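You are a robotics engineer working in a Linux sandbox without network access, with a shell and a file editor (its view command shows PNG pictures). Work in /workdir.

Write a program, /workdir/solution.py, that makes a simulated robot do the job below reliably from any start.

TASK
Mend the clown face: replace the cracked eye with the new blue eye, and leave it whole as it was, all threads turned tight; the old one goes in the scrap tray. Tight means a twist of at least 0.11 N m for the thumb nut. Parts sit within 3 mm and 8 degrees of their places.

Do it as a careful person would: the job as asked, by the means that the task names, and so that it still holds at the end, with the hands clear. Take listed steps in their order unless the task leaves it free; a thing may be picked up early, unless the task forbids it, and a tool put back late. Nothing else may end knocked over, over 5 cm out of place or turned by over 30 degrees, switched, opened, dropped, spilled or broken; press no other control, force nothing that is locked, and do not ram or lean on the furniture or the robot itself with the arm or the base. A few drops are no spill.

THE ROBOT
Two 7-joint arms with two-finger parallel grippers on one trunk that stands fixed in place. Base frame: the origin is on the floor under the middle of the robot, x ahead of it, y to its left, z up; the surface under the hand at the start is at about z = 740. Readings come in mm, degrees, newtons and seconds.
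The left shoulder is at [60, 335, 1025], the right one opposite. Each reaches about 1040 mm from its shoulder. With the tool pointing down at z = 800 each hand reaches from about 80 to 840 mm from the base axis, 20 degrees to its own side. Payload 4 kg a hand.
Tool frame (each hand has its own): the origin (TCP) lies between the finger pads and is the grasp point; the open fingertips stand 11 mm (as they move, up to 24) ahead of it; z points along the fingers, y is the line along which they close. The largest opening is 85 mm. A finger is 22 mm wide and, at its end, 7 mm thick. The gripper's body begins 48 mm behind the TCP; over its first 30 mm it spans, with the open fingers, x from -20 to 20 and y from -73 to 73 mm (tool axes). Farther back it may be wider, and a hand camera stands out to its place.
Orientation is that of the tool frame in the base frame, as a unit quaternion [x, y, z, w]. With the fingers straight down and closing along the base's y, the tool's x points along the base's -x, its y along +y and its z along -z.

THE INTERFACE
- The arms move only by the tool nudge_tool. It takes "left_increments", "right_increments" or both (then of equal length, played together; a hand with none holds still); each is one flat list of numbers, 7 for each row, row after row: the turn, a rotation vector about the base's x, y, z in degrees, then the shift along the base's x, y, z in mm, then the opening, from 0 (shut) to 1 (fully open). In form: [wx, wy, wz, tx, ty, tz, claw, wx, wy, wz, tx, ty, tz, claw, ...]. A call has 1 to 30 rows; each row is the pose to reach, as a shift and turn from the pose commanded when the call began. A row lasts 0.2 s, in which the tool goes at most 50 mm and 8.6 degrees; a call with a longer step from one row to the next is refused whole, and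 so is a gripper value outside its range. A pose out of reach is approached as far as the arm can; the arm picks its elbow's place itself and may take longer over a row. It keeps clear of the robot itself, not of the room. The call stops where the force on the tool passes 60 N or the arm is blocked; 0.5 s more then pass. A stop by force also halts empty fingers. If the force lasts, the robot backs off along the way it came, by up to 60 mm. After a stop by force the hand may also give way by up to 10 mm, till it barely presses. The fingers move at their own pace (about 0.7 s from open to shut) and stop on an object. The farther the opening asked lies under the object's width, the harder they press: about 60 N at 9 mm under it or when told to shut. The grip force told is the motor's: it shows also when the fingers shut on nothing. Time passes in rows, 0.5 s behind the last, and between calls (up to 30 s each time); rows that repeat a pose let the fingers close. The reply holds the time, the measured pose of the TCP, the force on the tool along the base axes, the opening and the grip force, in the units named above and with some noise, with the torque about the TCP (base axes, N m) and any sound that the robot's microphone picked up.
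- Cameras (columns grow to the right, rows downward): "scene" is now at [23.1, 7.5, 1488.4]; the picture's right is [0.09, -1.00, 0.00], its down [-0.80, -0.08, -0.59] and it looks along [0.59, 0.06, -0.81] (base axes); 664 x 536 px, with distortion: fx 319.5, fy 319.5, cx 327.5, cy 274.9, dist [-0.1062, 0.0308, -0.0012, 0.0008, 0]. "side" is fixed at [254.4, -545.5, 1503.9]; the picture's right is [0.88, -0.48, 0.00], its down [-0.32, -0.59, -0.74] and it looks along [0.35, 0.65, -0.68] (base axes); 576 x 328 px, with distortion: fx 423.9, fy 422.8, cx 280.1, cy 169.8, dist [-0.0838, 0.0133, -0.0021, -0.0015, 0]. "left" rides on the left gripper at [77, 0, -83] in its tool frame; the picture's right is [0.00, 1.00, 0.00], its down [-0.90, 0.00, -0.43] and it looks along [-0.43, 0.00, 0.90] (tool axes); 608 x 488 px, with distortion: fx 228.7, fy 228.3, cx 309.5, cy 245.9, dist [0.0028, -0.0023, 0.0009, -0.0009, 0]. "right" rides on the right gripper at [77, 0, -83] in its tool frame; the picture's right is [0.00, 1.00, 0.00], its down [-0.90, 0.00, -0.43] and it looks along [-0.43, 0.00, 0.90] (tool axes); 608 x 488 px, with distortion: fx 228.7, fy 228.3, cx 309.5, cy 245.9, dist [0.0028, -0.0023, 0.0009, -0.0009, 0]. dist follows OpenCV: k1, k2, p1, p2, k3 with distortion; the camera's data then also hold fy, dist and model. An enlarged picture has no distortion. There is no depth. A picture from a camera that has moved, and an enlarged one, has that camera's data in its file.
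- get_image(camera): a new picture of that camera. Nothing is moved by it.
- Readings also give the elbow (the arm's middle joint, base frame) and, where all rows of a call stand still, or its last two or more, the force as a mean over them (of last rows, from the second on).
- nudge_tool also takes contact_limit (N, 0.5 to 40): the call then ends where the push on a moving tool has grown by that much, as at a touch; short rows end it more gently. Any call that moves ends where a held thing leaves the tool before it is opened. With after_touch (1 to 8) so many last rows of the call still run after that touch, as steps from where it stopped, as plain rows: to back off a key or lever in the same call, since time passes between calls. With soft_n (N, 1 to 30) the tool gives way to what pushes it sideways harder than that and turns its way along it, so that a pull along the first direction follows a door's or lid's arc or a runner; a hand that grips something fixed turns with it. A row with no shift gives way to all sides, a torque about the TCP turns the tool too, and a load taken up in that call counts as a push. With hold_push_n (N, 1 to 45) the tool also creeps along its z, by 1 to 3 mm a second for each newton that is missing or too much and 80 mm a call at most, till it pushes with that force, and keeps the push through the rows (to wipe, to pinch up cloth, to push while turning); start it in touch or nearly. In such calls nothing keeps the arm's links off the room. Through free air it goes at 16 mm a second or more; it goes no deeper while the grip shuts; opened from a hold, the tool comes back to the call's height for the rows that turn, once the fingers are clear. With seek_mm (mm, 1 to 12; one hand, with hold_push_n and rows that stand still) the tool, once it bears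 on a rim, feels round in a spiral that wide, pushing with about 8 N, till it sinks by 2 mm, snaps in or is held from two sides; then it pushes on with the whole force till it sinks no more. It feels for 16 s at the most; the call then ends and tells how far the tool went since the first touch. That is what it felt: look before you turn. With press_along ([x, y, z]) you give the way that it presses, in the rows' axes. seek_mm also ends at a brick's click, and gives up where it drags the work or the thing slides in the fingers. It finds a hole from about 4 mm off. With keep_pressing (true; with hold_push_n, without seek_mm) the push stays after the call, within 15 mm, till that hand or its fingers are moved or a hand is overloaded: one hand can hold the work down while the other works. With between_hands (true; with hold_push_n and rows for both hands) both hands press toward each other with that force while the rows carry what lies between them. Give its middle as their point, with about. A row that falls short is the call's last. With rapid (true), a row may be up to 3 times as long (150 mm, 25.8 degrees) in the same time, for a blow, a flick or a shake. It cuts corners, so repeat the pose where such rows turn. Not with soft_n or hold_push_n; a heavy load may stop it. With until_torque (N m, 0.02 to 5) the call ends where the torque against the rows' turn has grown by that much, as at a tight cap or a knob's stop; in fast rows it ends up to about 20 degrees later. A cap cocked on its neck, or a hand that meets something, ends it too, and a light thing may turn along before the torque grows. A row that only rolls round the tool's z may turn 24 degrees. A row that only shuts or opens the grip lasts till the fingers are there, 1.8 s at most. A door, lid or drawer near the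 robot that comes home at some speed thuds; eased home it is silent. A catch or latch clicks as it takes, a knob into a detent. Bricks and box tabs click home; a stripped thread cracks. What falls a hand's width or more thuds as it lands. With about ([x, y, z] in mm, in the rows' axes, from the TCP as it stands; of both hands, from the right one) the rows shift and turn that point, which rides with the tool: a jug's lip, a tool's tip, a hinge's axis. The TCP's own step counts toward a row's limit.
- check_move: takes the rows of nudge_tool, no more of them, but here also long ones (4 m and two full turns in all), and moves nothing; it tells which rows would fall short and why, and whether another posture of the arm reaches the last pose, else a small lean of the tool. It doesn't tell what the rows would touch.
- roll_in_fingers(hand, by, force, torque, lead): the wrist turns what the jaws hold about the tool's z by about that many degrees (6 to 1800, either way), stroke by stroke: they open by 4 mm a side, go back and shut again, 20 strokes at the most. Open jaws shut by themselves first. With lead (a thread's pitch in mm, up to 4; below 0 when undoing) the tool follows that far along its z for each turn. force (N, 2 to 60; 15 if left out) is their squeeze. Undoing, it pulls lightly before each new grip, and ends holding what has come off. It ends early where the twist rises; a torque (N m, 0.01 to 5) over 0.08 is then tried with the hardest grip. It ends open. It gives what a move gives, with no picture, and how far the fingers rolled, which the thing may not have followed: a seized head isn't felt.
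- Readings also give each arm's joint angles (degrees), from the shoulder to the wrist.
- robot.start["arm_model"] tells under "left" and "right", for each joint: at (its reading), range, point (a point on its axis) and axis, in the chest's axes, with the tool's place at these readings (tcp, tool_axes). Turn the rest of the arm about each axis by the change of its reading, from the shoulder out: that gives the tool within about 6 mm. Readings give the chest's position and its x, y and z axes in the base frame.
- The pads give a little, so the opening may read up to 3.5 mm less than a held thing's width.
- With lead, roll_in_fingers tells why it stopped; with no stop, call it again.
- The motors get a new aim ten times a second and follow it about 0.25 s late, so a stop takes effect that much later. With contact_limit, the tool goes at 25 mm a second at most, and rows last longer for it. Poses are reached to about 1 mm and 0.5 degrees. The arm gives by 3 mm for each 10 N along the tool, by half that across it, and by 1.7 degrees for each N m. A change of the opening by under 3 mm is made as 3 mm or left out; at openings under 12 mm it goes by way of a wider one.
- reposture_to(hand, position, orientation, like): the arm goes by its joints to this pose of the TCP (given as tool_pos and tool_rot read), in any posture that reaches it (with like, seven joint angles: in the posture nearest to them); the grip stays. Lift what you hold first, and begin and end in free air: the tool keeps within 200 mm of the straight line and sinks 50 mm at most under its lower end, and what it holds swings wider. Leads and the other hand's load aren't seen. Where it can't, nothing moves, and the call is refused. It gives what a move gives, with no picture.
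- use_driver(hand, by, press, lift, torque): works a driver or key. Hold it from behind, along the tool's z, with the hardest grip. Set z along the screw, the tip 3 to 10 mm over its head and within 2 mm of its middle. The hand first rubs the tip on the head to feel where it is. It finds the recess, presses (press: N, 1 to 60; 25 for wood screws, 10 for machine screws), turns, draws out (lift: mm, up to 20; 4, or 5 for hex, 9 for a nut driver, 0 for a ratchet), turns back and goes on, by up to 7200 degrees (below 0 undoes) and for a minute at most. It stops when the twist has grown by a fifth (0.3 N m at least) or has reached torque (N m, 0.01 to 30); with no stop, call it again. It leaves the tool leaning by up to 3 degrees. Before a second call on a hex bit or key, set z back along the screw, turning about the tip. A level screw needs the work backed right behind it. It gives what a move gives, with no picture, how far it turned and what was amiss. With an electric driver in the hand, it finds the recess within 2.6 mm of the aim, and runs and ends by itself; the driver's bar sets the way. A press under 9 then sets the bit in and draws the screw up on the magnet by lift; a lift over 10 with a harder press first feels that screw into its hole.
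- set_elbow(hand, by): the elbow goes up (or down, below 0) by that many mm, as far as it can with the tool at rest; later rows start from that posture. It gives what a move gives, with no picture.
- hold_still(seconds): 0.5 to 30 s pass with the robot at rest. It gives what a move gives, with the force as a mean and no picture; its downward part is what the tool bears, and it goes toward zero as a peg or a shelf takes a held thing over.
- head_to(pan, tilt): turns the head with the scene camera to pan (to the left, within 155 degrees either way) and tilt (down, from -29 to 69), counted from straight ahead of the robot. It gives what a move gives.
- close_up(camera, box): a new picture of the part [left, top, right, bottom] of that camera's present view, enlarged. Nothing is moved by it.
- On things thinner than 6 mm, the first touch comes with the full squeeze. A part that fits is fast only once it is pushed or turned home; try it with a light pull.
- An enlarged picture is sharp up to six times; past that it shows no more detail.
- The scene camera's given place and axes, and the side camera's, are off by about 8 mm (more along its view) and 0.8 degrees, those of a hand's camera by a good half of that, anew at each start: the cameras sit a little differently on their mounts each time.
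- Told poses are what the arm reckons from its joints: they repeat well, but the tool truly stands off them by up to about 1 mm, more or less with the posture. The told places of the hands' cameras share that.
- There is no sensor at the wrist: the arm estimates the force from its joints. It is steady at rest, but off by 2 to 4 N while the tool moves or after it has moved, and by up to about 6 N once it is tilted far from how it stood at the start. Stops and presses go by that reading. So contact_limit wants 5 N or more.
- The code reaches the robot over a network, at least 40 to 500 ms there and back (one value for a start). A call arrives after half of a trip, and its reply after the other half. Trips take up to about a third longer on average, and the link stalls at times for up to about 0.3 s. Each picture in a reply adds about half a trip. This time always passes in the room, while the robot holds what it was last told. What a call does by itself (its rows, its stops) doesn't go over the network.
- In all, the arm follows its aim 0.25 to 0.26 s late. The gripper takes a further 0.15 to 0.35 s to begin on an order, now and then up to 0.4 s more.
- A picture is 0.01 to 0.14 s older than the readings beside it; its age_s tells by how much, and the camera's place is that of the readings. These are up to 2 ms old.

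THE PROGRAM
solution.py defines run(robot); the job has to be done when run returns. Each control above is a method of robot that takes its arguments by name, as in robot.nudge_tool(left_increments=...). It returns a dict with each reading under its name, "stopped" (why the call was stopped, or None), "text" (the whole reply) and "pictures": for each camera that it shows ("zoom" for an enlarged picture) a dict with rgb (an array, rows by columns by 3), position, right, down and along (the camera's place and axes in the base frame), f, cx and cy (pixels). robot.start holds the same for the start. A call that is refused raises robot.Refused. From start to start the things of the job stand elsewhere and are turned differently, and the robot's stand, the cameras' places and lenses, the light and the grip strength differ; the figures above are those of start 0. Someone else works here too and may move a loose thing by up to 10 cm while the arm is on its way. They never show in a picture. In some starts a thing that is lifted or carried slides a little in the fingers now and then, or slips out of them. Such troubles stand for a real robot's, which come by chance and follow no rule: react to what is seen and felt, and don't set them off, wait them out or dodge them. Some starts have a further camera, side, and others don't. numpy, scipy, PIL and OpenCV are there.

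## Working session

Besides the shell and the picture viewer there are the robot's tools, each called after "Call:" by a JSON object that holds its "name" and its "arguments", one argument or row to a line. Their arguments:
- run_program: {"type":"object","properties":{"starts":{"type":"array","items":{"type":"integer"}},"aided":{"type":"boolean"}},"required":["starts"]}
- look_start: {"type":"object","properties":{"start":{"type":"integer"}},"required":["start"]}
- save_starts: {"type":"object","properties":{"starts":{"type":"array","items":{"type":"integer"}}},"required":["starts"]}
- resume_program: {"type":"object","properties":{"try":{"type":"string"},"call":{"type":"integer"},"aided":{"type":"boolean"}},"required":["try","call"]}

Start 0 reads:
time: 0.0
left_tool_pos: [522.9, 148.5, 1032.9]
left_tool_rot: [0.001, 1.0, 0.001, 0.001]
left_ft_force: [0.0, 0.0, 0.0]
left_ft_torque: [0.0, 0.0, 0.0]
left_opening: 85.3
left_grip_force: 0.1
left_joint angles: [1.6, 30.5, -34.3, 73.3, 16.9, 81.1, 145.3]
left_elbow: [270.8, 330.9, 1389.1]
right_tool_pos: [405.8, -216.0, 1108.4]
right_tool_rot: [-0.001, 1.0, 0.0, 0.001]
right_ft_force: [0.1, 0.0, 0.0]
right_ft_torque: [0.0, 0.01, 0.0]
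right_opening: 85.3
right_grip_force: 0.0
right_joint angles: [-35.8, 19.5, -74.7, 86.1, 18.9, 88.6, 141.5]
right_elbow: [164.0, -417.0, 1423.1]
chest position: [0.1, -0.1, 1024.8]
chest axes: [[1.0, 0.0004, 0.0], [-0.0004, 1.0, 0.0], [0.0, 0.0, 1.0]]
head pan, tilt: [5.4, 53.9]
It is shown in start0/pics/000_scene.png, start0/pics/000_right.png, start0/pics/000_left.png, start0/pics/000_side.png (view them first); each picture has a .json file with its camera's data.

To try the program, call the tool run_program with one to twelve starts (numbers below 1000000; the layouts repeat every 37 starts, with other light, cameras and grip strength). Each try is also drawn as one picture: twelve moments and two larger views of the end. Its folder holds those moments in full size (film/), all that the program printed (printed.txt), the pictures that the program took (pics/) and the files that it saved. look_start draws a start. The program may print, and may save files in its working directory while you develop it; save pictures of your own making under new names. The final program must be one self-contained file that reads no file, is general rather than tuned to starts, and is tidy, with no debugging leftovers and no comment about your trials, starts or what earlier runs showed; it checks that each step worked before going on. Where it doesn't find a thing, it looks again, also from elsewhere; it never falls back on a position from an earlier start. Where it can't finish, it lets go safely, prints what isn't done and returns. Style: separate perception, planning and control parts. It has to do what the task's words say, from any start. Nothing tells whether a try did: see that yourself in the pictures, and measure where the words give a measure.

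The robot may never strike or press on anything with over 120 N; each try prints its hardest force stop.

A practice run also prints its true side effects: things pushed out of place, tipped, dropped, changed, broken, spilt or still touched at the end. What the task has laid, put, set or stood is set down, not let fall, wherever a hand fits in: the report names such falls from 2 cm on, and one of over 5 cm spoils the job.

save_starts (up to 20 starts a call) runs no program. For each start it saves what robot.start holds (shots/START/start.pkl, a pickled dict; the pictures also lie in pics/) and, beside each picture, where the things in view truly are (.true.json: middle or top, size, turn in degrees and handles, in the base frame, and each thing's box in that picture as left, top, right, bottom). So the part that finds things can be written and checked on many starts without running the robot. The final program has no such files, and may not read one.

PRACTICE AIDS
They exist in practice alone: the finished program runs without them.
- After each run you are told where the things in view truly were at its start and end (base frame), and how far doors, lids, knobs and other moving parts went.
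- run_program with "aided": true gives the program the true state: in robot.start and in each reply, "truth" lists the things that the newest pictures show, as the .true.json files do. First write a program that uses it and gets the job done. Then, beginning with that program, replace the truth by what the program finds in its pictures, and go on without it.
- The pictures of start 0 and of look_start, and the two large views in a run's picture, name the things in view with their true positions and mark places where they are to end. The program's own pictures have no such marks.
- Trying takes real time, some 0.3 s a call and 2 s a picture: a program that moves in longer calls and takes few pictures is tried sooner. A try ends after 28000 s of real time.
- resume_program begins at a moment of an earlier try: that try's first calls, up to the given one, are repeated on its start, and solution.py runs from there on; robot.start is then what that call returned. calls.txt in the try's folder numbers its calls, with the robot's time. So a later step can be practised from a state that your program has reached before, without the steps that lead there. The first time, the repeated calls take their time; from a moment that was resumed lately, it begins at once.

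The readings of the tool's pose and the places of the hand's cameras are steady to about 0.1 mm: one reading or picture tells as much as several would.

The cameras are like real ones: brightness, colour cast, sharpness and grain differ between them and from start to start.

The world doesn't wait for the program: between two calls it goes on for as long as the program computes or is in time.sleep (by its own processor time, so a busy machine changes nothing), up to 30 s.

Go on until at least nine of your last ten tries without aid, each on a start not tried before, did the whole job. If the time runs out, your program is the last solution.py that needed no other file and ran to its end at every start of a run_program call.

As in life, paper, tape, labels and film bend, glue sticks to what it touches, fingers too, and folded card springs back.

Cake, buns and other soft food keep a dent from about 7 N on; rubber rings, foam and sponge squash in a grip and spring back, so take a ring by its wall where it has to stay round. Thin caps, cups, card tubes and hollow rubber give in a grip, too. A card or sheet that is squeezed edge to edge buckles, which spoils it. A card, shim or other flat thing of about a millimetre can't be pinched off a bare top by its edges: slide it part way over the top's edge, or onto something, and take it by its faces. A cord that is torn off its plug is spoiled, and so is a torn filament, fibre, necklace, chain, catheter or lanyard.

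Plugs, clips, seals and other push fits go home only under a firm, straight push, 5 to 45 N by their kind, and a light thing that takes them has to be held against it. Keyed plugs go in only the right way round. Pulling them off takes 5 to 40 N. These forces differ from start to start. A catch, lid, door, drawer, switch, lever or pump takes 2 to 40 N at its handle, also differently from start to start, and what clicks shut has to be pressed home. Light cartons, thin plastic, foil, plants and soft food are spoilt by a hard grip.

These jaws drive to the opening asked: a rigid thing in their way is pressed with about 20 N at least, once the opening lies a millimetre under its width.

```bash
cd /workdir; ls -laR . | head -50; for f in start0/pics/*.json; do echo $f; cat $f; echo; done; nproc; python3 -V; python3 -c "import cv2,scipy,numpy;print(cv2.__version__,scipy.__version__,numpy.__version__)"
```

```text
.:
total 16
drwxr-xr-x  4 agent agent 4096 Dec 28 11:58 .
drwxr-xr-x 22 root  root  4096 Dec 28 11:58 ..
drwxr-xr-x  2 agent agent 4096 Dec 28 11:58 pics
drwxr-xr-x  3 agent agent 4096 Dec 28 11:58 start0

./pics:
total 8
drwxr-xr-x 2 agent agent 4096 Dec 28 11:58 .
drwxr-xr-x 4 agent agent 4096 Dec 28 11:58 ..

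./start0:
total 12
drwxr-xr-x 3 agent agent 4096 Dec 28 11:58 .
drwxr-xr-x 4 agent agent 4096 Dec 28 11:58 ..
drwxr-xr-x 2 agent agent 4096 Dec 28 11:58 pics

./start0/pics:
total 1612
drwxr-xr-x 2 agent agent   4096 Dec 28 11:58 .
drwxr-xr-x 3 agent agent   4096 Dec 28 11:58 ..
-rw-r--r-- 1 agent agent    272 Jan  1  1970 000_left.json
-rw-r--r-- 1 agent agent 398277 Jan  1  1970 000_left.png
-rw-r--r-- 1 agent agent    274 Jan  1  1970 000_right.json
-rw-r--r-- 1 agent agent 346597 Jan  1  1970 000_right.png
-rw-r--r-- 1 agent agent    271 Jan  1  1970 000_scene.json
-rw-r--r-- 1 agent agent 549725 Jan  1  1970 000_scene.png
-rw-r--r-- 1 agent agent    276 Jan  1  1970 000_side.json
-rw-r--r-- 1 agent agent 322893 Jan  1  1970 000_side.png
start0/pics/000_left.json
{"position": [445.8, 148.7, 1115.6], "right": [0.0025, 1.0, -0.0002], "down": [0.902, -0.0022, 0.4316], "along": [0.4316, -0.0012, -0.902], "f": 228.7, "cx": 309.5, "cy": 245.9, "fy": 228.3, "dist": [0.0028, -0.0023, 0.0009, -0.0009, 0], "model": "radial", "age_s": 0.046}
start0/pics/000_right.json
{"position": [330.2, -217.0, 1191.7], "right": [0.0001, 1.0, -0.0021], "down": [0.9025, 0.0009, 0.4307], "along": [0.4307, -0.0019, -0.9025], "f": 228.7, "cx": 309.5, "cy": 245.9, "fy": 228.3, "dist": [0.0028, -0.0023, 0.0009, -0.0009, 0], "model": "radial", "age_s": 0.044}
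start0/pics/000_scene.json
{"position": [23.1, 7.5, 1488.4], "right": [0.0945, -0.9955, 0.0], "down": [-0.8041, -0.0763, -0.5896], "along": [0.587, 0.0557, -0.8077], "f": 319.5, "cx": 327.5, "cy": 274.9, "fy": 319.5, "dist": [-0.1062, 0.0308, -0.0012, 0.0008, 0], "model": "radial", "age_s": 0.034}
start0/pics/000_side.json
{"position": [254.4, -545.5, 1503.9], "right": [0.8779, -0.4789, 0.0], "down": [-0.324, -0.5939, -0.7364], "along": [0.3527, 0.6464, -0.6766], "f": 423.9, "cx": 280.1, "cy": 169.8, "fy": 422.8, "dist": [-0.0838, 0.0133, -0.0021, -0.0015, 0], "model": "radial", "age_s": 0.027}
2
Python 3.13.15
4.12.0 1.16.1 2.3.5
```

View /workdir/start0/pics/000_scene.png

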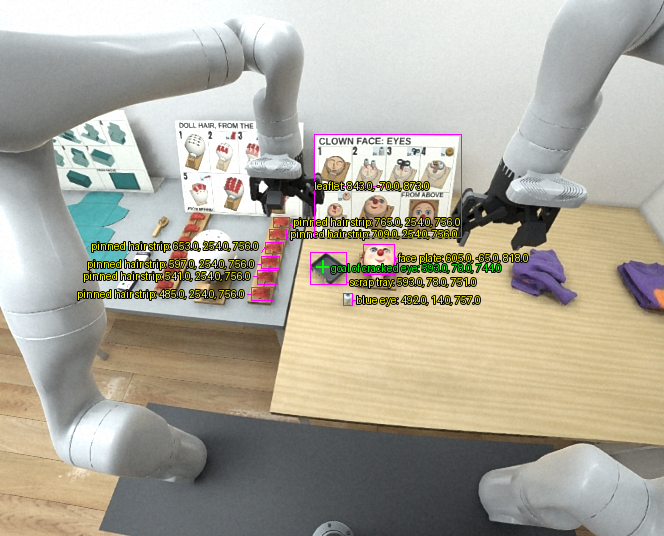

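View /workdir/start0/pics/000_right.png

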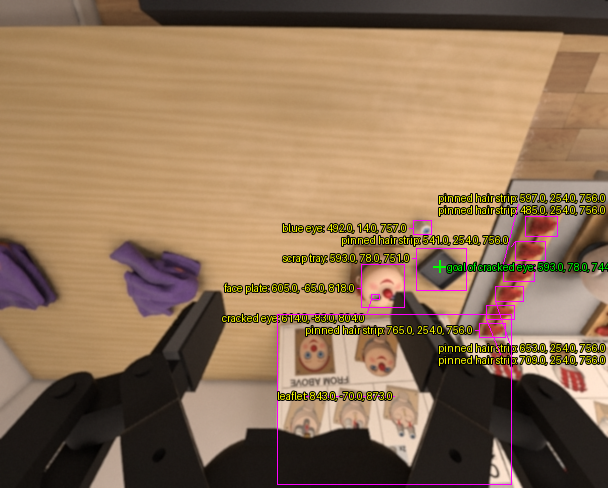

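View /workdir/start0/pics/000_left.png

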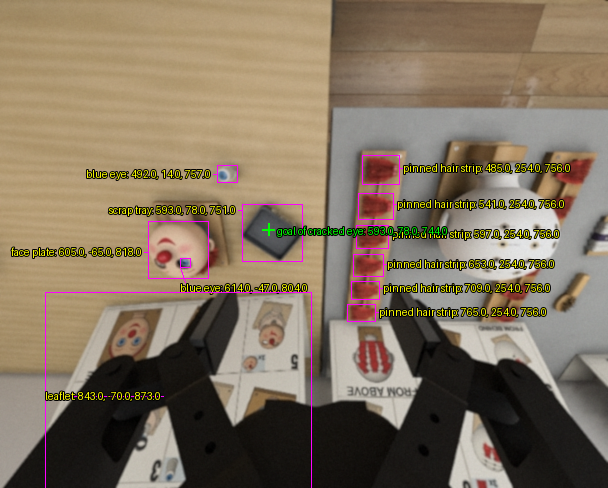

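View /workdir/start0/pics/000_side.png

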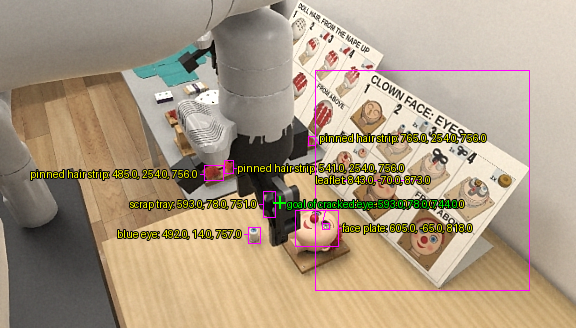

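Call:
{"name": "save_starts", "arguments": {
  "starts": [0,1,2,3,4,5,6,7,8,9,10,11,12,13,14,15,16,17,18,19]
}}

```text
shots/0: start.pkl, pics/000_scene.true.json, pics/000_right.true.json, pics/000_left.true.json, pics/000_side.true.json
shots/1: start.pkl, pics/000_scene.true.json, pics/000_right.true.json, pics/000_left.true.json, pics/000_side.true.json
shots/2: start.pkl, pics/000_scene.true.json, pics/000_right.true.json, pics/000_left.true.json, pics/000_side.true.json
shots/3: start.pkl, pics/000_scene.true.json, pics/000_right.true.json, pics/000_left.true.json, pics/000_side.true.json
shots/4: start.pkl, pics/000_scene.true.json, pics/000_right.true.json, pics/000_left.true.json, pics/000_side.true.json
shots/5: start.pkl, pics/000_scene.true.json, pics/000_right.true.json, pics/000_left.true.json, pics/000_side.true.json
shots/6: start.pkl, pics/000_scene.true.json, pics/000_right.true.json, pics/000_left.true.json, pics/000_side.true.json
shots/7: start.pkl, pics/000_scene.true.json, pics/000_right.true.json, pics/000_left.true.json, pics/000_side.true.json
shots/8: start.pkl, pics/000_scene.true.json, pics/000_right.true.json, pics/000_left.true.json, pics/000_side.true.json
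shots/9: start.pkl, pics/000_scene.true.json, pics/000_right.true.json, pics/000_left.true.json, pics/000_side.true.json
shots/10: start.pkl, pics/000_scene.true.json, pics/000_right.true.json, pics/000_left.true.json, pics/000_side.true.json
shots/11: start.pkl, pics/000_scene.true.json, pics/000_right.true.json, pics/000_left.true.json, pics/000_side.true.json
shots/12: start.pkl, pics/000_scene.true.json, pics/000_right.true.json, pics/000_left.true.json, pics/000_side.true.json
shots/13: start.pkl, pics/000_scene.true.json, pics/000_right.true.json, pics/000_left.true.json, pics/000_side.true.json
shots/14: start.pkl, pics/000_scene.true.json, pics/000_right.true.json, pics/000_left.true.json, pics/000_side.true.json
shots/15: start.pkl, pics/000_scene.true.json, pics/000_right.true.json, pics/000_left.true.json, pics/000_side.true.json
shots/16: start.pkl, pics/000_scene.true.json, pics/000_right.true.json, pics/000_left.true.json, pics/000_side.true.json
shots/17: start.pkl, pics/000_scene.true.json, pics/000_right.true.json, pics/000_left.true.json, pics/000_side.true.json
shots/18: start.pkl, pics/000_scene.true.json, pics/000_right.true.json, pics/000_left.true.json, pics/000_side.true.json
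shots/19: start.pkl, pics/000_scene.true.json, pics/000_right.true.json, pics/000_left.true.json, pics/000_side.true.json
```

```bash
cd /workdir; ls -R shots/0; for c in scene right left side; do echo $c; cat shots/0/pics/000_$c.true.json; echo; done; python3 -c "
import pickle
d=pickle.load(open('shots/0/start.pkl','rb'))
for k,v in d.items():
    if k=='pictures':
        for c,p in v.items(): print(c,{a:(b.shape if hasattr(b,'shape') and b.ndim>1 else b) for a,b in p.items()})
    else: print(k,repr(v))
"
```

```text
shots/0:
pics
start.pkl

shots/0/pics:
000_left.json
000_left.png
000_left.true.json
000_right.json
000_right.png
000_right.true.json
000_scene.json
000_scene.png
000_scene.true.json
000_side.json
000_side.png
000_side.true.json
scene
{"time_s": 0.0, "things": [{"name": "blue eye", "centre": [614.0, -47.0, 804.0], "size": [24.0, 24.0, 35.0], "yaw": -90.0, "tilt": 0, "foot_top_z": [787.0, 822.0]}, {"name": "blue eye", "centre": [492.0, 14.0, 757.0], "size": [24.0, 24.0, 35.0], "yaw": 76.0, "tilt": 0, "foot_top_z": [740.0, 775.0], "box": [343, 293, 352, 305]}, {"name": "face plate", "centre": [605.0, -65.0, 818.0], "size": [84.0, 94.0, 52.0], "yaw": -90.0, "tilt": 0, "foot_top_z": [792.0, 844.0], "box": [363, 244, 394, 274]}, {"name": "cracked eye", "centre": [614.0, -83.0, 804.0], "size": [24.0, 24.0, 35.0], "yaw": -90.0, "tilt": 0, "foot_top_z": [787.0, 822.0]}, {"name": "mend scrap", "top": [593.0, 78.0, 744.0], "size": [79.0, 64.0], "yaw": -128.0}, {"name": "pinned hair strip", "centre": [541.0, 254.0, 756.0], "size": [28.0, 46.0, 21.0], "yaw": 0.0, "tilt": 2, "foot_top_z": [745.0, 768.0], "box": [257, 270, 277, 284]}, {"name": "pinned hair strip", "centre": [485.0, 254.0, 756.0], "size": [28.0, 46.0, 21.0], "yaw": 0.0, "tilt": 2, "foot_top_z": [745.0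, 768.0], "box": [251, 287, 273, 300]}, {"name": "pinned hair strip", "centre": [597.0, 254.0, 756.0], "size": [28.0, 46.0, 21.0], "yaw": 0.0, "tilt": 2, "foot_top_z": [745.0, 768.0], "box": [261, 256, 279, 268]}, {"name": "scrap tray", "centre": [593.0, 78.0, 751.0], "size": [85.0, 70.0, 22.0], "yaw": -128.0, "tilt": 0, "foot_top_z": [740.0, 762.0], "box": [310, 252, 346, 284]}, {"name": "pinned hair strip", "centre": [653.0, 254.0, 756.0], "size": [28.0, 46.0, 21.0], "yaw": 0.0, "tilt": 2, "foot_top_z": [745.0, 768.0], "box": [265, 242, 283, 253]}, {"name": "pinned hair strip", "centre": [709.0, 254.0, 756.0], "size": [28.0, 46.0, 21.0], "yaw": 0.0, "tilt": 2, "foot_top_z": [745.0, 768.0], "box": [269, 229, 286, 239]}, {"name": "pinned hair strip", "centre": [765.0, 254.0, 756.0], "size": [28.0, 46.0, 21.0], "yaw": 0.0, "tilt": 2, "foot_top_z": [745.0, 768.0], "box": [273, 217, 289, 227]}, {"name": "leaflet", "centre": [843.0, -70.0, 873.0], "size": [420.0, 193.0, 265.0], "yaw": -84.0, "tilt": 0, "foot_top_z": [740.0, 1005.0], "box": [314, 134, 461, 237]}]}
right
{"time_s": 0.0, "things": [{"name": "blue eye", "centre": [614.0, -47.0, 804.0], "size": [24.0, 24.0, 35.0], "yaw": -90.0, "tilt": 0, "foot_top_z": [787.0, 822.0]}, {"name": "blue eye", "centre": [492.0, 14.0, 757.0], "size": [24.0, 24.0, 35.0], "yaw": 76.0, "tilt": 0, "foot_top_z": [740.0, 775.0], "box": [413, 220, 431, 234]}, {"name": "face plate", "centre": [605.0, -65.0, 818.0], "size": [84.0, 94.0, 52.0], "yaw": -90.0, "tilt": 0, "foot_top_z": [792.0, 844.0], "box": [361, 264, 404, 307]}, {"name": "cracked eye", "centre": [614.0, -83.0, 804.0], "size": [24.0, 24.0, 35.0], "yaw": -90.0, "tilt": 0, "foot_top_z": [787.0, 822.0], "box": [371, 294, 379, 299]}, {"name": "mend scrap", "top": [593.0, 78.0, 744.0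], "size": [79.0, 64.0], "yaw": -128.0}, {"name": "pinned hair strip", "centre": [541.0, 254.0, 756.0], "size": [28.0, 46.0, 21.0], "yaw": 0.0, "tilt": 2, "foot_top_z": [745.0, 768.0], "box": [515, 241, 545, 260]}, {"name": "pinned hair strip", "centre": [485.0, 254.0, 756.0], "size": [28.0, 46.0, 21.0], "yaw": 0.0, "tilt": 2, "foot_top_z": [745.0, 768.0], "box": [525, 216, 557, 236]}, {"name": "pinned hair strip", "centre": [597.0, 254.0, 756.0], "size": [28.0, 46.0, 21.0], "yaw": 0.0, "tilt": 2, "foot_top_z": [745.0, 768.0], "box": [503, 264, 534, 281]}, {"name": "scrap tray", "centre": [593.0, 78.0, 751.0], "size": [85.0, 70.0, 22.0], "yaw": -128.0, "tilt": 0, "foot_top_z": [740.0, 762.0], "box": [416, 248, 466, 290]}, {"name": "pinned hair strip", "centre": [653.0, 254.0, 756.0], "size": [28.0, 46.0, 21.0], "yaw": 0.0, "tilt": 2, "foot_top_z": [745.0, 768.0], "box": [495, 286, 523, 301]}, {"name": "pinned hair strip", "centre": [709.0, 254.0, 756.0], "size": [28.0, 46.0, 21.0], "yaw": 0.0, "tilt": 2, "foot_top_z": [745.0, 768.0], "box": [486, 305, 514, 319]}, {"name": "pinned hair strip", "centre": [765.0, 254.0, 756.0], "size": [28.0, 46.0, 21.0], "yaw": 0.0, "tilt": 2, "foot_top_z": [745.0, 768.0], "box": [479, 323, 505, 337]}, {"name": "leaflet", "centre": [843.0, -70.0, 873.0], "size": [420.0, 193.0, 265.0], "yaw": -84.0, "tilt": 0, "foot_top_z": [740.0, 1005.0], "box": [277, 314, 511, 484]}]}
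left
{"time_s": 0.0, "things": [{"name": "blue eye", "centre": [614.0, -47.0, 804.0], "size": [24.0, 24.0, 35.0], "yaw": -90.0, "tilt": 0, "foot_top_z": [787.0, 822.0], "box": [180, 258, 190, 267]}, {"name": "blue eye", "centre": [492.0, 14.0, 757.0], "size": [24.0, 24.0, 35.0], "yaw": 76.0, "tilt": 0, "foot_top_z": [740.0, 775.0], "box": [217, 165, 237, 182]}, {"name": "face plate", "centre": [605.0, -65.0, 818.0], "size": [84.0, 94.0, 52.0], "yaw": -90.0, "tilt": 0, "foot_top_z": [792.0, 844.0], "box": [148, 221, 208, 278]}, {"name": "cracked eye", "centre": [614.0, -83.0, 804.0], "size": [24.0, 24.0, 35.0], "yaw": -90.0, "tilt": 0, "foot_top_z": [787.0, 822.0]}, {"name": "mend scrap", "top": [593.0, 78.0, 744.0], "size": [79.0, 64.0], "yaw": -128.0}, {"name": "pinned hair strip", "centre": [541.0, 254.0, 756.0], "size": [28.0, 46.0, 21.0], "yaw": 0.0, "tilt": 2, "foot_top_z": [745.0, 768.0], "box": [358, 193, 393, 219]}, {"name": "pinned hair strip", "centre": [485.0, 254.0, 756.0], "size": [28.0, 46.0, 21.0], "yaw": 0.0, "tilt": 2, "foot_top_z": [745.0, 768.0], "box": [362, 155, 399, 184]}, {"name": "pinned hair strip", "centre": [597.0, 254.0, 756.0], "size": [28.0, 46.0, 21.0], "yaw": 0.0, "tilt": 2, "foot_top_z": [745.0, 768.0], "box": [356, 225, 388, 248]}, {"name": "scrap tray", "centre": [593.0, 78.0, 751.0], "size": [85.0, 70.0, 22.0], "yaw": -128.0, "tilt": 0, "foot_top_z": [740.0, 762.0], "box": [242, 204, 302, 261]}, {"name": "pinned hair strip", "centre": [653.0, 254.0, 756.0], "size": [28.0, 46.0, 21.0], "yaw": 0.0, "tilt": 2, "foot_top_z": [745.0, 768.0], "box": [353, 254, 383, 276]}, {"name": "pinned hair strip", "centre": [709.0, 254.0, 756.0], "size": [28.0, 46.0, 21.0], "yaw": 0.0, "tilt": 2, "foot_top_z": [745.0, 768.0], "box": [351, 281, 379, 299]},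 {"name": "pinned hair strip", "centre": [765.0, 254.0, 756.0], "size": [28.0, 46.0, 21.0], "yaw": 0.0, "tilt": 2, "foot_top_z": [745.0, 768.0], "box": [347, 304, 375, 321]}, {"name": "leaflet", "centre": [843.0, -70.0, 873.0], "size": [420.0, 193.0, 265.0], "yaw": -84.0, "tilt": 0, "foot_top_z": [740.0, 1005.0], "box": [45, 292, 311, 497]}]}
side
{"time_s": 0.0, "things": [{"name": "blue eye", "centre": [614.0, -47.0, 804.0], "size": [24.0, 24.0, 35.0], "yaw": -90.0, "tilt": 0, "foot_top_z": [787.0, 822.0]}, {"name": "blue eye", "centre": [492.0, 14.0, 757.0], "size": [24.0, 24.0, 35.0], "yaw": 76.0, "tilt": 0, "foot_top_z": [740.0, 775.0], "box": [248, 227, 260, 243]}, {"name": "face plate", "centre": [605.0, -65.0, 818.0], "size": [84.0, 94.0, 52.0], "yaw": -90.0, "tilt": 0, "foot_top_z": [792.0, 844.0], "box": [295, 210, 338, 246]}, {"name": "cracked eye", "centre": [614.0, -83.0, 804.0], "size": [24.0, 24.0, 35.0], "yaw": -90.0, "tilt": 0, "foot_top_z": [787.0, 822.0], "box": [322, 223, 329, 229]}, {"name": "mend scrap", "top": [593.0, 78.0, 744.0], "size": [79.0, 64.0], "yaw": -128.0}, {"name": "pinned hair strip", "centre": [541.0, 254.0, 756.0], "size": [28.0, 46.0, 21.0], "yaw": 0.0, "tilt": 2, "foot_top_z": [745.0, 768.0], "box": [224, 160, 233, 173]}, {"name": "pinned hair strip", "centre": [485.0, 254.0, 756.0], "size": [28.0, 46.0, 21.0], "yaw": 0.0, "tilt": 2, "foot_top_z": [745.0, 768.0], "box": [204, 165, 223, 180]}, {"name": "pinned hair strip", "centre": [597.0, 254.0, 756.0], "size": [28.0, 46.0, 21.0], "yaw": 0.0, "tilt": 2, "foot_top_z": [745.0, 768.0]}, {"name": "scrap tray", "centre": [593.0, 78.0, 751.0], "size": [85.0, 70.0, 22.0], "yaw": -128.0, "tilt": 0, "foot_top_z": [740.0, 762.0], "box": [263, 191, 275, 217]}, {"name": "pinned hair strip",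 "centre": [653.0, 254.0, 756.0], "size": [28.0, 46.0, 21.0], "yaw": 0.0, "tilt": 2, "foot_top_z": [745.0, 768.0]}, {"name": "pinned hair strip", "centre": [709.0, 254.0, 756.0], "size": [28.0, 46.0, 21.0], "yaw": 0.0, "tilt": 2, "foot_top_z": [745.0, 768.0]}, {"name": "pinned hair strip", "centre": [765.0, 254.0, 756.0], "size": [28.0, 46.0, 21.0], "yaw": 0.0, "tilt": 2, "foot_top_z": [745.0, 768.0], "box": [308, 136, 315, 145]}, {"name": "leaflet", "centre": [843.0, -70.0, 873.0], "size": [420.0, 193.0, 265.0], "yaw": -84.0, "tilt": 0, "foot_top_z": [740.0, 1005.0], "box": [315, 70, 529, 290]}]}
stopped None
text 'time: 0.0\nleft_tool_pos: [522.9, 148.5, 1032.9]\nleft_tool_rot: [0.001, 1.0, 0.001, 0.001]\nleft_ft_force: [0.0, 0.0, 0.0]\nleft_ft_torque: [0.0, 0.0, 0.0]\nleft_opening: 85.3\nleft_grip_force: 0.1\nleft_joint angles: [1.6, 30.5, -34.3, 73.3, 16.9, 81.1, 145.3]\nleft_elbow: [270.8, 330.9, 1389.1]\nright_tool_pos: [405.8, -216.0, 1108.4]\nright_tool_rot: [-0.001, 1.0, 0.0, 0.001]\nright_ft_force: [0.1, 0.0, 0.0]\nright_ft_torque: [0.0, 0.01, 0.0]\nright_opening: 85.3\nright_grip_force: 0.0\nright_joint angles: [-35.8, 19.5, -74.7, 86.1, 18.9, 88.6, 141.5]\nright_elbow: [164.0, -417.0, 1423.1]\nchest position: [0.1, -0.1, 1024.8]\nchest axes: [[1.0, 0.0004, 0.0], [-0.0004, 1.0, 0.0], [0.0, 0.0, 1.0]]\nhead pan, tilt: [5.4, 53.9]'
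time 0.0
left_tool_pos [522.9, 148.5, 1032.9]
left_tool_rot [0.001, 1.0, 0.001, 0.001]
left_ft_force [0.0, 0.0, 0.0]
left_ft_torque [0.0, 0.0, 0.0]
left_opening 85.3
left_grip_force 0.1
left_joint angles [1.6, 30.5, -34.3, 73.3, 16.9, 81.1, 145.3]
left_elbow [270.8, 330.9, 1389.1]
right_tool_pos [405.8, -216.0, 1108.4]
right_tool_rot [-0.001, 1.0, 0.0, 0.001]
right_ft_force [0.1, 0.0, 0.0]
right_ft_torque [0.0, 0.01, 0.0]
right_opening 85.3
right_grip_force 0.0
right_joint angles [-35.8, 19.5, -74.7, 86.1, 18.9, 88.6, 141.5]
right_elbow [164.0, -417.0, 1423.1]
chest position [0.1, -0.1, 1024.8]
chest axes [[1.0, 0.0004, 0.0], [-0.0004, 1.0, 0.0], [0.0, 0.0, 1.0]]
head pan, tilt [5.4, 53.9]
scene {'position': array([  23.1,    7.5, 1488.4]), 'right': array([ 0.0945, -0.9955,  0.    ]), 'down': array([-0.8041, -0.0763, -0.5896]), 'along': array([ 0.587 ,  0.0557, -0.8077]), 'f': 319.5, 'cx': 327.5, 'cy': 274.9, 'fy': 319.5, 'dist': array([-0.1062,  0.0308, -0.0012,  0.0008,  0.    ]), 'model': 'radial', 'age_s': 0.034, 'rgb': (536, 664, 3)}
right {'position': array([ 330.2, -217. , 1191.7]), 'right': array([ 1.0e-04,  1.0e+00, -2.1e-03]), 'down': array([9.025e-01, 9.000e-04, 4.307e-01]), 'along': array([ 0.4307, -0.0019, -0.9025]), 'f': 228.7, 'cx': 309.5, 'cy': 245.9, 'fy': 228.3, 'dist': array([ 0.0028, -0.0023,  0.0009, -0.0009,  0.    ]), 'model': 'radial', 'age_s': 0.044, 'rgb': (488, 608, 3)}
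left {'position': array([ 445.8,  148.7, 1115.6]), 'right': array([ 2.5e-03,  1.0e+00, -2.0e-04]), 'down': array([ 0.902 , -0.0022,  0.4316]), 'along': array([ 0.4316, -0.0012, -0.902 ]), 'f': 228.7, 'cx': 309.5, 'cy': 245.9, 'fy': 228.3, 'dist': array([ 0.0028, -0.0023,  0.0009, -0.0009,  0.    ]), 'model': 'radial', 'age_s': 0.046, 'rgb': (488, 608, 3)}
side {'position': array([ 254.4, -545.5, 1503.9]), 'right': array([ 0.8779, -0.4789,  0.    ]), 'down': array([-0.324 , -0.5939, -0.7364]), 'along': array([ 0.3527,  0.6464, -0.6766]), 'f': 423.9, 'cx': 280.1, 'cy': 169.8, 'fy': 422.8, 'dist': array([-0.0838,  0.0133, -0.0021, -0.0015,  0.    ]), 'model': 'radial', 'age_s': 0.027, 'rgb': (328, 576, 3)}
arm_model {'left': {'at': [1.65, 30.52, -34.26, 73.29, 16.94, 81.08, 145.33], 'range': [[-175.0, 175.0], [-126.0, 126.0], [-175.0, 175.0], [2.0, 145.0], [-175.0, 175.0], [-117.0, 117.0], [-175.0, 175.0]], 'point': [[60.0, 330.0, -128.4], [60.2, 335.4, 0.0], [167.1, 338.7, 181.2], [270.7, 330.4, 364.3], [436.7, 207.9, 333.9], [522.6, 148.2, 317.6], [522.8, 148.2, 150.1]], 'axis': [[0.0, 0.0, -1.0], [0.0288, 0.9996, 0.0], [0.5077, -0.0146, 0.8614], [0.5085, 0.8122, -0.2859], [0.8121, -0.5628, -0.1544], [0.5699, 0.8217, 0.0021], [0.0018, 0.0013, -1.0]], 'slides': [False, False, False, False, False, False, False], 'tcp': [523.1, 148.4, 8.1], 'tool_axes': [[-1.0, 0.0013, -0.0018], [0.0013, 1.0, 0.0013], [0.0018, 0.0013, -1.0]]}, 'right': {'at': [-35.75, 19.54, -74.72, 86.12, 18.88, 88.59, 141.49], 'range': [[-175.0, 175.0], [-126.0, 126.0], [-175.0, 175.0], [2.0, 145.0], [-175.0, 175.0], [-117.0, 117.0], [-175.0, 175.0]], 'point': [[60.0, -330.0, -128.4], [56.9, -334.4, 0.0], [110.3, -380.7, 198.3], [163.6, -417.0, 398.6], [322.9, -282.4, 395.6], [405.6, -216.3, 393.1], [405.6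, -216.2, 225.6]], 'axis': [[0.0, 0.0, 1.0], [0.5843, 0.8116, 0.0], [-0.2715, 0.1955, -0.9424], [-0.5838, 0.745, 0.3227], [-0.7818, -0.6231, 0.0241], [-0.6233, 0.782, -0.0008], [-0.0009, 0.0004, 1.0]], 'slides': [False, False, False, False, False, False, False], 'tcp': [405.7, -216.2, 83.6], 'tool_axes': [[-1.0, -0.0008, -0.0009], [-0.0008, 1.0, -0.0004], [0.0009, -0.0004, -1.0]]}}
```

```bash
cd /workdir; cat > summ.py <<'E'
import json,pickle,sys,glob,os
for s in sorted(int(x) for x in os.listdir('shots')):
    d=pickle.load(open(f'shots/{s}/start.pkl','rb'))
    seen={}
    for f in glob.glob(f'shots/{s}/pics/*.true.json'):
        for t in json.load(open(f))['things']:
            seen[(t['name'],tuple(t.get('centre',t.get('top'))))]=t
    print(s,d['left_tool_pos'],d['right_tool_pos'],d['head pan, tilt'],list(d['pictures']))
    oth=set()
    for (n,c),t in sorted(seen.items()):
        if n in('blue eye','cracked eye','face plate','scrap tray','leaflet') or 'eye' in n or 'nut' in n: print('   ',n,c,t['size'],t['yaw'],t.get('foot_top_z'))
        else: oth.add(n)
    print('    other',oth)
E
python3 summ.py
```

```text
0 [522.9, 148.5, 1032.9] [405.8, -216.0, 1108.4] [5.4, 53.9] ['scene', 'right', 'left', 'side']
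    blue eye (492.0, 14.0, 757.0) [24.0, 24.0, 35.0] 76.0 [740.0, 775.0]
    blue eye (614.0, -47.0, 804.0) [24.0, 24.0, 35.0] -90.0 [787.0, 822.0]
    cracked eye (614.0, -83.0, 804.0) [24.0, 24.0, 35.0] -90.0 [787.0, 822.0]
    face plate (605.0, -65.0, 818.0) [84.0, 94.0, 52.0] -90.0 [792.0, 844.0]
    leaflet (843.0, -70.0, 873.0) [420.0, 193.0, 265.0] -84.0 [740.0, 1005.0]
    scrap tray (593.0, 78.0, 751.0) [85.0, 70.0, 22.0] -128.0 [740.0, 762.0]
    other {'mend scrap', 'pinned hair strip'}
1 [412.4, 202.4, 1093.7] [438.8, -137.9, 1126.5] [14.0, 45.9] ['scene', 'right', 'left', 'side']
    blue eye (664.0, 103.0, 804.0) [24.0, 24.0, 35.0] -90.0 [787.0, 822.0]
    blue eye (697.0, -62.0, 757.0) [24.0, 24.0, 35.0] -16.0 [740.0, 775.0]
    face plate (655.0, 85.0, 818.0) [84.0, 94.0, 52.0] -90.0 [792.0, 844.0]
    scrap tray (656.0, 232.0, 751.0) [85.0, 70.0, 22.0] 53.0 [740.0, 762.0]
    other {'mend scrap', 'pinned hair strip'}
2 [442.5, 124.6, 1125.0] [461.4, -288.0, 1100.3] [-11.2, 47.4] ['scene', 'right', 'left', 'side']
    blue eye (664.0, -47.0, 804.0) [24.0, 24.0, 35.0] -90.0 [787.0, 822.0]
    blue eye (743.0, 31.0, 757.0) [24.0, 24.0, 35.0] -15.0 [740.0, 775.0]
    cracked eye (664.0, -83.0, 804.0) [24.0, 24.0, 35.0] -90.0 [787.0, 822.0]
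    face plate (655.0, -65.0, 818.0) [84.0, 94.0, 52.0] -90.0 [792.0, 844.0]
    scrap tray (682.0, -218.0, 751.0) [85.0, 70.0, 22.0] 5.0 [740.0, 762.0]
    other {'mend scrap', 'pinned hair strip'}
3 [426.6, 172.3, 1120.3] [419.6, -187.1, 1088.5] [6.1, 53.0] ['scene', 'right', 'left', 'side']
    blue eye (529.0, 108.0, 757.0) [24.0, 24.0, 35.0] -92.0 [740.0, 775.0]
    blue eye (664.0, 3.0, 804.0) [24.0, 24.0, 35.0] -90.0 [787.0, 822.0]
    face plate (655.0, -15.0, 818.0) [84.0, 94.0, 52.0] -90.0 [792.0, 844.0]
    scrap tray (504.0, -57.0, 751.0) [85.0, 70.0, 22.0] 33.0 [740.0, 762.0]
    other {'mend scrap', 'pinned hair strip'}
4 [485.3, 245.8, 1038.1] [424.2, -177.5, 1097.8] [8.8, 53.7] ['scene', 'right', 'left', 'side']
    blue eye (562.0, 183.0, 757.0) [24.0, 24.0, 35.0] 152.0 [740.0, 775.0]
    blue eye (614.0, 53.0, 804.0) [24.0, 24.0, 35.0] -90.0 [787.0, 822.0]
    face plate (605.0, 35.0, 818.0) [84.0, 94.0, 52.0] -90.0 [792.0, 844.0]
    scrap tray (528.0, -114.0, 751.0) [85.0, 70.0, 22.0] -97.0 [740.0, 762.0]
    other {'mend scrap', 'pinned hair strip'}
5 [522.3, 149.6, 1024.2] [421.3, -185.0, 1075.2] [1.5, 51.9] ['scene', 'right', 'left', 'side']
    blue eye (495.0, -12.0, 757.0) [24.0, 24.0, 35.0] 64.0 [740.0, 775.0]
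    blue eye (614.0, -47.0, 804.0) [24.0, 24.0, 35.0] -90.0 [787.0, 822.0]
    cracked eye (614.0, -83.0, 804.0) [24.0, 24.0, 35.0] -90.0 [787.0, 822.0]
    face plate (605.0, -65.0, 818.0) [84.0, 94.0, 52.0] -90.0 [792.0, 844.0]
    leaflet (816.0, -118.0, 873.0) [420.0, 193.0, 265.0] -89.0 [740.0, 1005.0]
    scrap tray (588.0, 87.0, 751.0) [85.0, 70.0, 22.0] -121.0 [740.0, 762.0]
    other {'mend scrap', 'pinned hair strip'}
6 [472.7, 268.3, 1021.3] [448.3, -102.7, 1053.4] [-2.5, 51.9] ['scene', 'right', 'left', 'side']
    blue eye (678.0, 204.0, 757.0) [24.0, 24.0, 35.0] 167.0 [740.0, 775.0]
    cracked eye (664.0, 17.0, 804.0) [24.0, 24.0, 35.0] -90.0 [787.0, 822.0]
    face plate (655.0, 35.0, 818.0) [84.0, 94.0, 52.0] -90.0 [792.0, 844.0]
    scrap tray (540.0, 98.0, 751.0) [85.0, 70.0, 22.0] -101.0 [740.0, 762.0]
    other {'mend scrap', 'pinned hair strip'}
7 [424.9, 176.9, 1068.9] [433.7, -153.5, 1077.0] [6.5, 43.5] ['scene', 'right', 'left', 'side']
    blue eye (495.0, 137.0, 757.0) [24.0, 24.0, 35.0] -37.0 [740.0, 775.0]
    blue eye (664.0, 53.0, 804.0) [24.0, 24.0, 35.0] -90.0 [787.0, 822.0]
    cracked eye (664.0, 17.0, 804.0) [24.0, 24.0, 35.0] -90.0 [787.0, 822.0]
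    face plate (655.0, 35.0, 818.0) [84.0, 94.0, 52.0] -90.0 [792.0, 844.0]
    scrap tray (713.0, -84.0, 751.0) [85.0, 70.0, 22.0] 7.0 [740.0, 762.0]
    other {'mend scrap', 'pinned hair strip'}
8 [436.0, 142.5, 1061.2] [432.7, -155.2, 1064.4] [-2.0, 36.6] ['scene', 'right', 'left', 'side']
    blue eye (664.0, 3.0, 804.0) [24.0, 24.0, 35.0] -90.0 [787.0, 822.0]
    blue eye (763.0, -31.0, 757.0) [24.0, 24.0, 35.0] -134.0 [740.0, 775.0]
    cracked eye (664.0, -33.0, 804.0) [24.0, 24.0, 35.0] -90.0 [787.0, 822.0]
    face plate (655.0, -15.0, 818.0) [84.0, 94.0, 52.0] -90.0 [792.0, 844.0]
    scrap tray (666.0, 123.0, 751.0) [85.0, 70.0, 22.0] -51.0 [740.0, 762.0]
    other {'mend scrap', 'pinned hair strip'}
9 [499.1, 214.8, 1036.0] [406.1, -216.7, 1105.9] [-7.5, 52.2] ['scene', 'right', 'left', 'side']
    blue eye (614.0, 3.0, 804.0) [24.0, 24.0, 35.0] -90.0 [787.0, 822.0]
    blue eye (627.0, 150.0, 757.0) [24.0, 24.0, 35.0] -8.0 [740.0, 775.0]
    cracked eye (614.0, -33.0, 804.0) [24.0, 24.0, 35.0] -90.0 [787.0, 822.0]
    face plate (605.0, -15.0, 818.0) [84.0, 94.0, 52.0] -90.0 [792.0, 844.0]
    leaflet (778.0, -42.0, 873.0) [420.0, 193.0, 265.0] -89.0 [740.0, 1005.0]
    scrap tray (582.0, -158.0, 751.0) [85.0, 70.0, 22.0] -146.0 [740.0, 762.0]
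    other {'mend scrap', 'pinned hair strip'}
10 [439.3, 135.4, 1099.1] [505.9, -199.0, 1050.4] [-1.2, 48.3] ['scene', 'right', 'left', 'side']
    blue eye (664.0, 3.0, 804.0) [24.0, 24.0, 35.0] -90.0 [787.0, 822.0]
    blue eye (724.0, 62.0, 757.0) [24.0, 24.0, 35.0] 105.0 [740.0, 775.0]
    face plate (655.0, -15.0, 818.0) [84.0, 94.0, 52.0] -90.0 [792.0, 844.0]
    leaflet (895.0, -136.0, 873.0) [420.0, 193.0, 265.0] -102.0 [740.0, 1005.0]
    scrap tray (484.0, -22.0, 751.0) [85.0, 70.0, 22.0] -51.0 [740.0, 762.0]
    other {'mend scrap', 'pinned hair strip'}
11 [479.7, 255.3, 1019.1] [439.5, -134.6, 1055.7] [-4.0, 52.5] ['scene', 'right', 'left', 'side']
    blue eye (512.0, 83.0, 757.0) [24.0, 24.0, 35.0] -32.0 [740.0, 775.0]
    blue eye (664.0, 53.0, 804.0) [24.0, 24.0, 35.0] -90.0 [787.0, 822.0]
    cracked eye (664.0, 17.0, 804.0) [24.0, 24.0, 35.0] -90.0 [787.0, 822.0]
    face plate (655.0, 35.0, 818.0) [84.0, 94.0, 52.0] -90.0 [792.0, 844.0]
    scrap tray (489.0, -28.0, 751.0) [85.0, 70.0, 22.0] -100.0 [740.0, 762.0]
    other {'mend scrap', 'pinned hair strip'}
12 [496.7, 219.9, 1060.8] [429.9, -163.1, 1110.2] [-5.4, 44.2] ['scene', 'right', 'left', 'side']
    blue eye (664.0, 103.0, 804.0) [24.0, 24.0, 35.0] -90.0 [787.0, 822.0]
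    blue eye (750.0, 124.0, 757.0) [24.0, 24.0, 35.0] -104.0 [740.0, 775.0]
    cracked eye (664.0, 67.0, 804.0) [24.0, 24.0, 35.0] -90.0 [787.0, 822.0]
    face plate (655.0, 85.0, 818.0) [84.0, 94.0, 52.0] -90.0 [792.0, 844.0]
    scrap tray (621.0, -55.0, 751.0) [85.0, 70.0, 22.0] -114.0 [740.0, 762.0]
    other {'mend scrap', 'pinned hair strip'}
13 [518.3, 164.3, 1031.5] [472.1, -270.6, 1063.2] [-9.5, 47.6] ['scene', 'right', 'left', 'side']
    blue eye (664.0, -97.0, 804.0) [24.0, 24.0, 35.0] -90.0 [787.0, 822.0]
    blue eye (668.0, -14.0, 757.0) [24.0, 24.0, 35.0] -150.0 [740.0, 775.0]
    cracked eye (664.0, -133.0, 804.0) [24.0, 24.0, 35.0] -90.0 [787.0, 822.0]
    face plate (655.0, -115.0, 818.0) [84.0, 94.0, 52.0] -90.0 [792.0, 844.0]
    scrap tray (467.0, -76.0, 751.0) [85.0, 70.0, 22.0] 50.0 [740.0, 762.0]
    other {'mend scrap', 'pinned hair strip'}
14 [411.9, 205.5, 1101.8] [435.6, -146.4, 1070.1] [13.2, 50.7] ['scene', 'right', 'left', 'side']
    blue eye (606.0, -18.0, 757.0) [24.0, 24.0, 35.0] -109.0 [740.0, 775.0]
    blue eye (614.0, 103.0, 804.0) [24.0, 24.0, 35.0] -90.0 [787.0, 822.0]
    cracked eye (614.0, 67.0, 804.0) [24.0, 24.0, 35.0] -90.0 [787.0, 822.0]
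    face plate (605.0, 85.0, 818.0) [84.0, 94.0, 52.0] -90.0 [792.0, 844.0]
    scrap tray (579.0, 246.0, 751.0) [85.0, 70.0, 22.0] 142.0 [740.0, 762.0]
    other {'purple doll t-shirt', 'mend scrap', 'pinned hair strip'}
15 [406.4, 214.0, 1116.0] [413.2, -201.7, 1101.7] [1.8, 58.5] ['scene', 'right', 'left', 'side']
    blue eye (633.0, 118.0, 757.0) [24.0, 24.0, 35.0] 6.0 [740.0, 775.0]
    cracked eye (614.0, 17.0, 804.0) [24.0, 24.0, 35.0] -90.0 [787.0, 822.0]
    face plate (605.0, 35.0, 818.0) [84.0, 94.0, 52.0] -90.0 [792.0, 844.0]
    scrap tray (595.0, -158.0, 751.0) [85.0, 70.0, 22.0] -97.0 [740.0, 762.0]
    other {'mend scrap', 'pinned hair strip'}
16 [448.0, 104.3, 1109.2] [519.7, -351.3, 1028.0] [-6.8, 53.8] ['scene', 'right', 'left', 'side']
    blue eye (614.0, -47.0, 804.0) [24.0, 24.0, 35.0] -90.0 [787.0, 822.0]
    blue eye (656.0, -184.0, 757.0) [24.0, 24.0, 35.0] 80.0 [740.0, 775.0]
    cracked eye (614.0, -83.0, 804.0) [24.0, 24.0, 35.0] -90.0 [787.0, 822.0]
    face plate (605.0, -65.0, 818.0) [84.0, 94.0, 52.0] -90.0 [792.0, 844.0]
    leaflet (793.0, -141.0, 873.0) [420.0, 193.0, 265.0] -90.0 [740.0, 1005.0]
    scrap tray (448.0, -94.0, 751.0) [85.0, 70.0, 22.0] -85.0 [740.0, 762.0]
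    other {'purple doll t-shirt', 'mend scrap', 'pinned hair strip'}
17 [505.0, 201.3, 1048.6] [477.7, -259.3, 1046.6] [-6.4, 49.7] ['scene', 'right', 'left', 'side']
    blue eye (592.0, 114.0, 757.0) [24.0, 24.0, 35.0] 88.0 [740.0, 775.0]
    blue eye (664.0, 3.0, 804.0) [24.0, 24.0, 35.0] -90.0 [787.0, 822.0]
    cracked eye (664.0, -33.0, 804.0) [24.0, 24.0, 35.0] -90.0 [787.0, 822.0]
    face plate (655.0, -15.0, 818.0) [84.0, 94.0, 52.0] -90.0 [792.0, 844.0]
    scrap tray (654.0, -190.0, 751.0) [85.0, 70.0, 22.0] -65.0 [740.0, 762.0]
    other {'purple doll t-shirt', 'mend scrap', 'pinned hair strip'}
18 [392.5, 240.3, 1106.9] [431.4, -158.6, 1103.7] [7.6, 50.9] ['scene', 'right', 'left', 'side']
    blue eye (694.0, -32.0, 757.0) [24.0, 24.0, 35.0] 84.0 [740.0, 775.0]
    blue eye (714.0, 103.0, 804.0) [24.0, 24.0, 35.0] -90.0 [787.0, 822.0]
    face plate (705.0, 85.0, 818.0) [84.0, 94.0, 52.0] -90.0 [792.0, 844.0]
    scrap tray (527.0, 29.0, 751.0) [85.0, 70.0, 22.0] -60.0 [740.0, 762.0]
    other {'mend scrap', 'pinned hair strip'}
19 [439.6, 133.4, 1123.1] [400.1, -226.4, 1128.5] [-4.7, 51.0] ['scene', 'right', 'left', 'side']
    blue eye (664.0, -47.0, 804.0) [24.0, 24.0, 35.0] -90.0 [787.0, 822.0]
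    blue eye (722.0, -173.0, 757.0) [24.0, 24.0, 35.0] -37.0 [740.0, 775.0]
    cracked eye (664.0, -83.0, 804.0) [24.0, 24.0, 35.0] -90.0 [787.0, 822.0]
    face plate (655.0, -65.0, 818.0) [84.0, 94.0, 52.0] -90.0 [792.0, 844.0]
    scrap tray (521.0, -110.0, 751.0) [85.0, 70.0, 22.0] 50.0 [740.0, 762.0]
    other {'mend scrap', 'pinned hair strip'}
```

```bash
cd /workdir; python3 -c "
from PIL import Image
ims=[Image.open(f'shots/{s}/pics/000_scene.png') for s in range(12)]
W,H=664,536
o=Image.new('RGB',(W*3,H*2))
for k in range(2):
  o=Image.new('RGB',(W*3,H*2))
  for i,im in enumerate(ims[k*6:k*6+6]): o.paste(im,((i%3)*W,(i//3)*H))
  o.save(f'm{k}.png')
"
```

```text
(no output)
```

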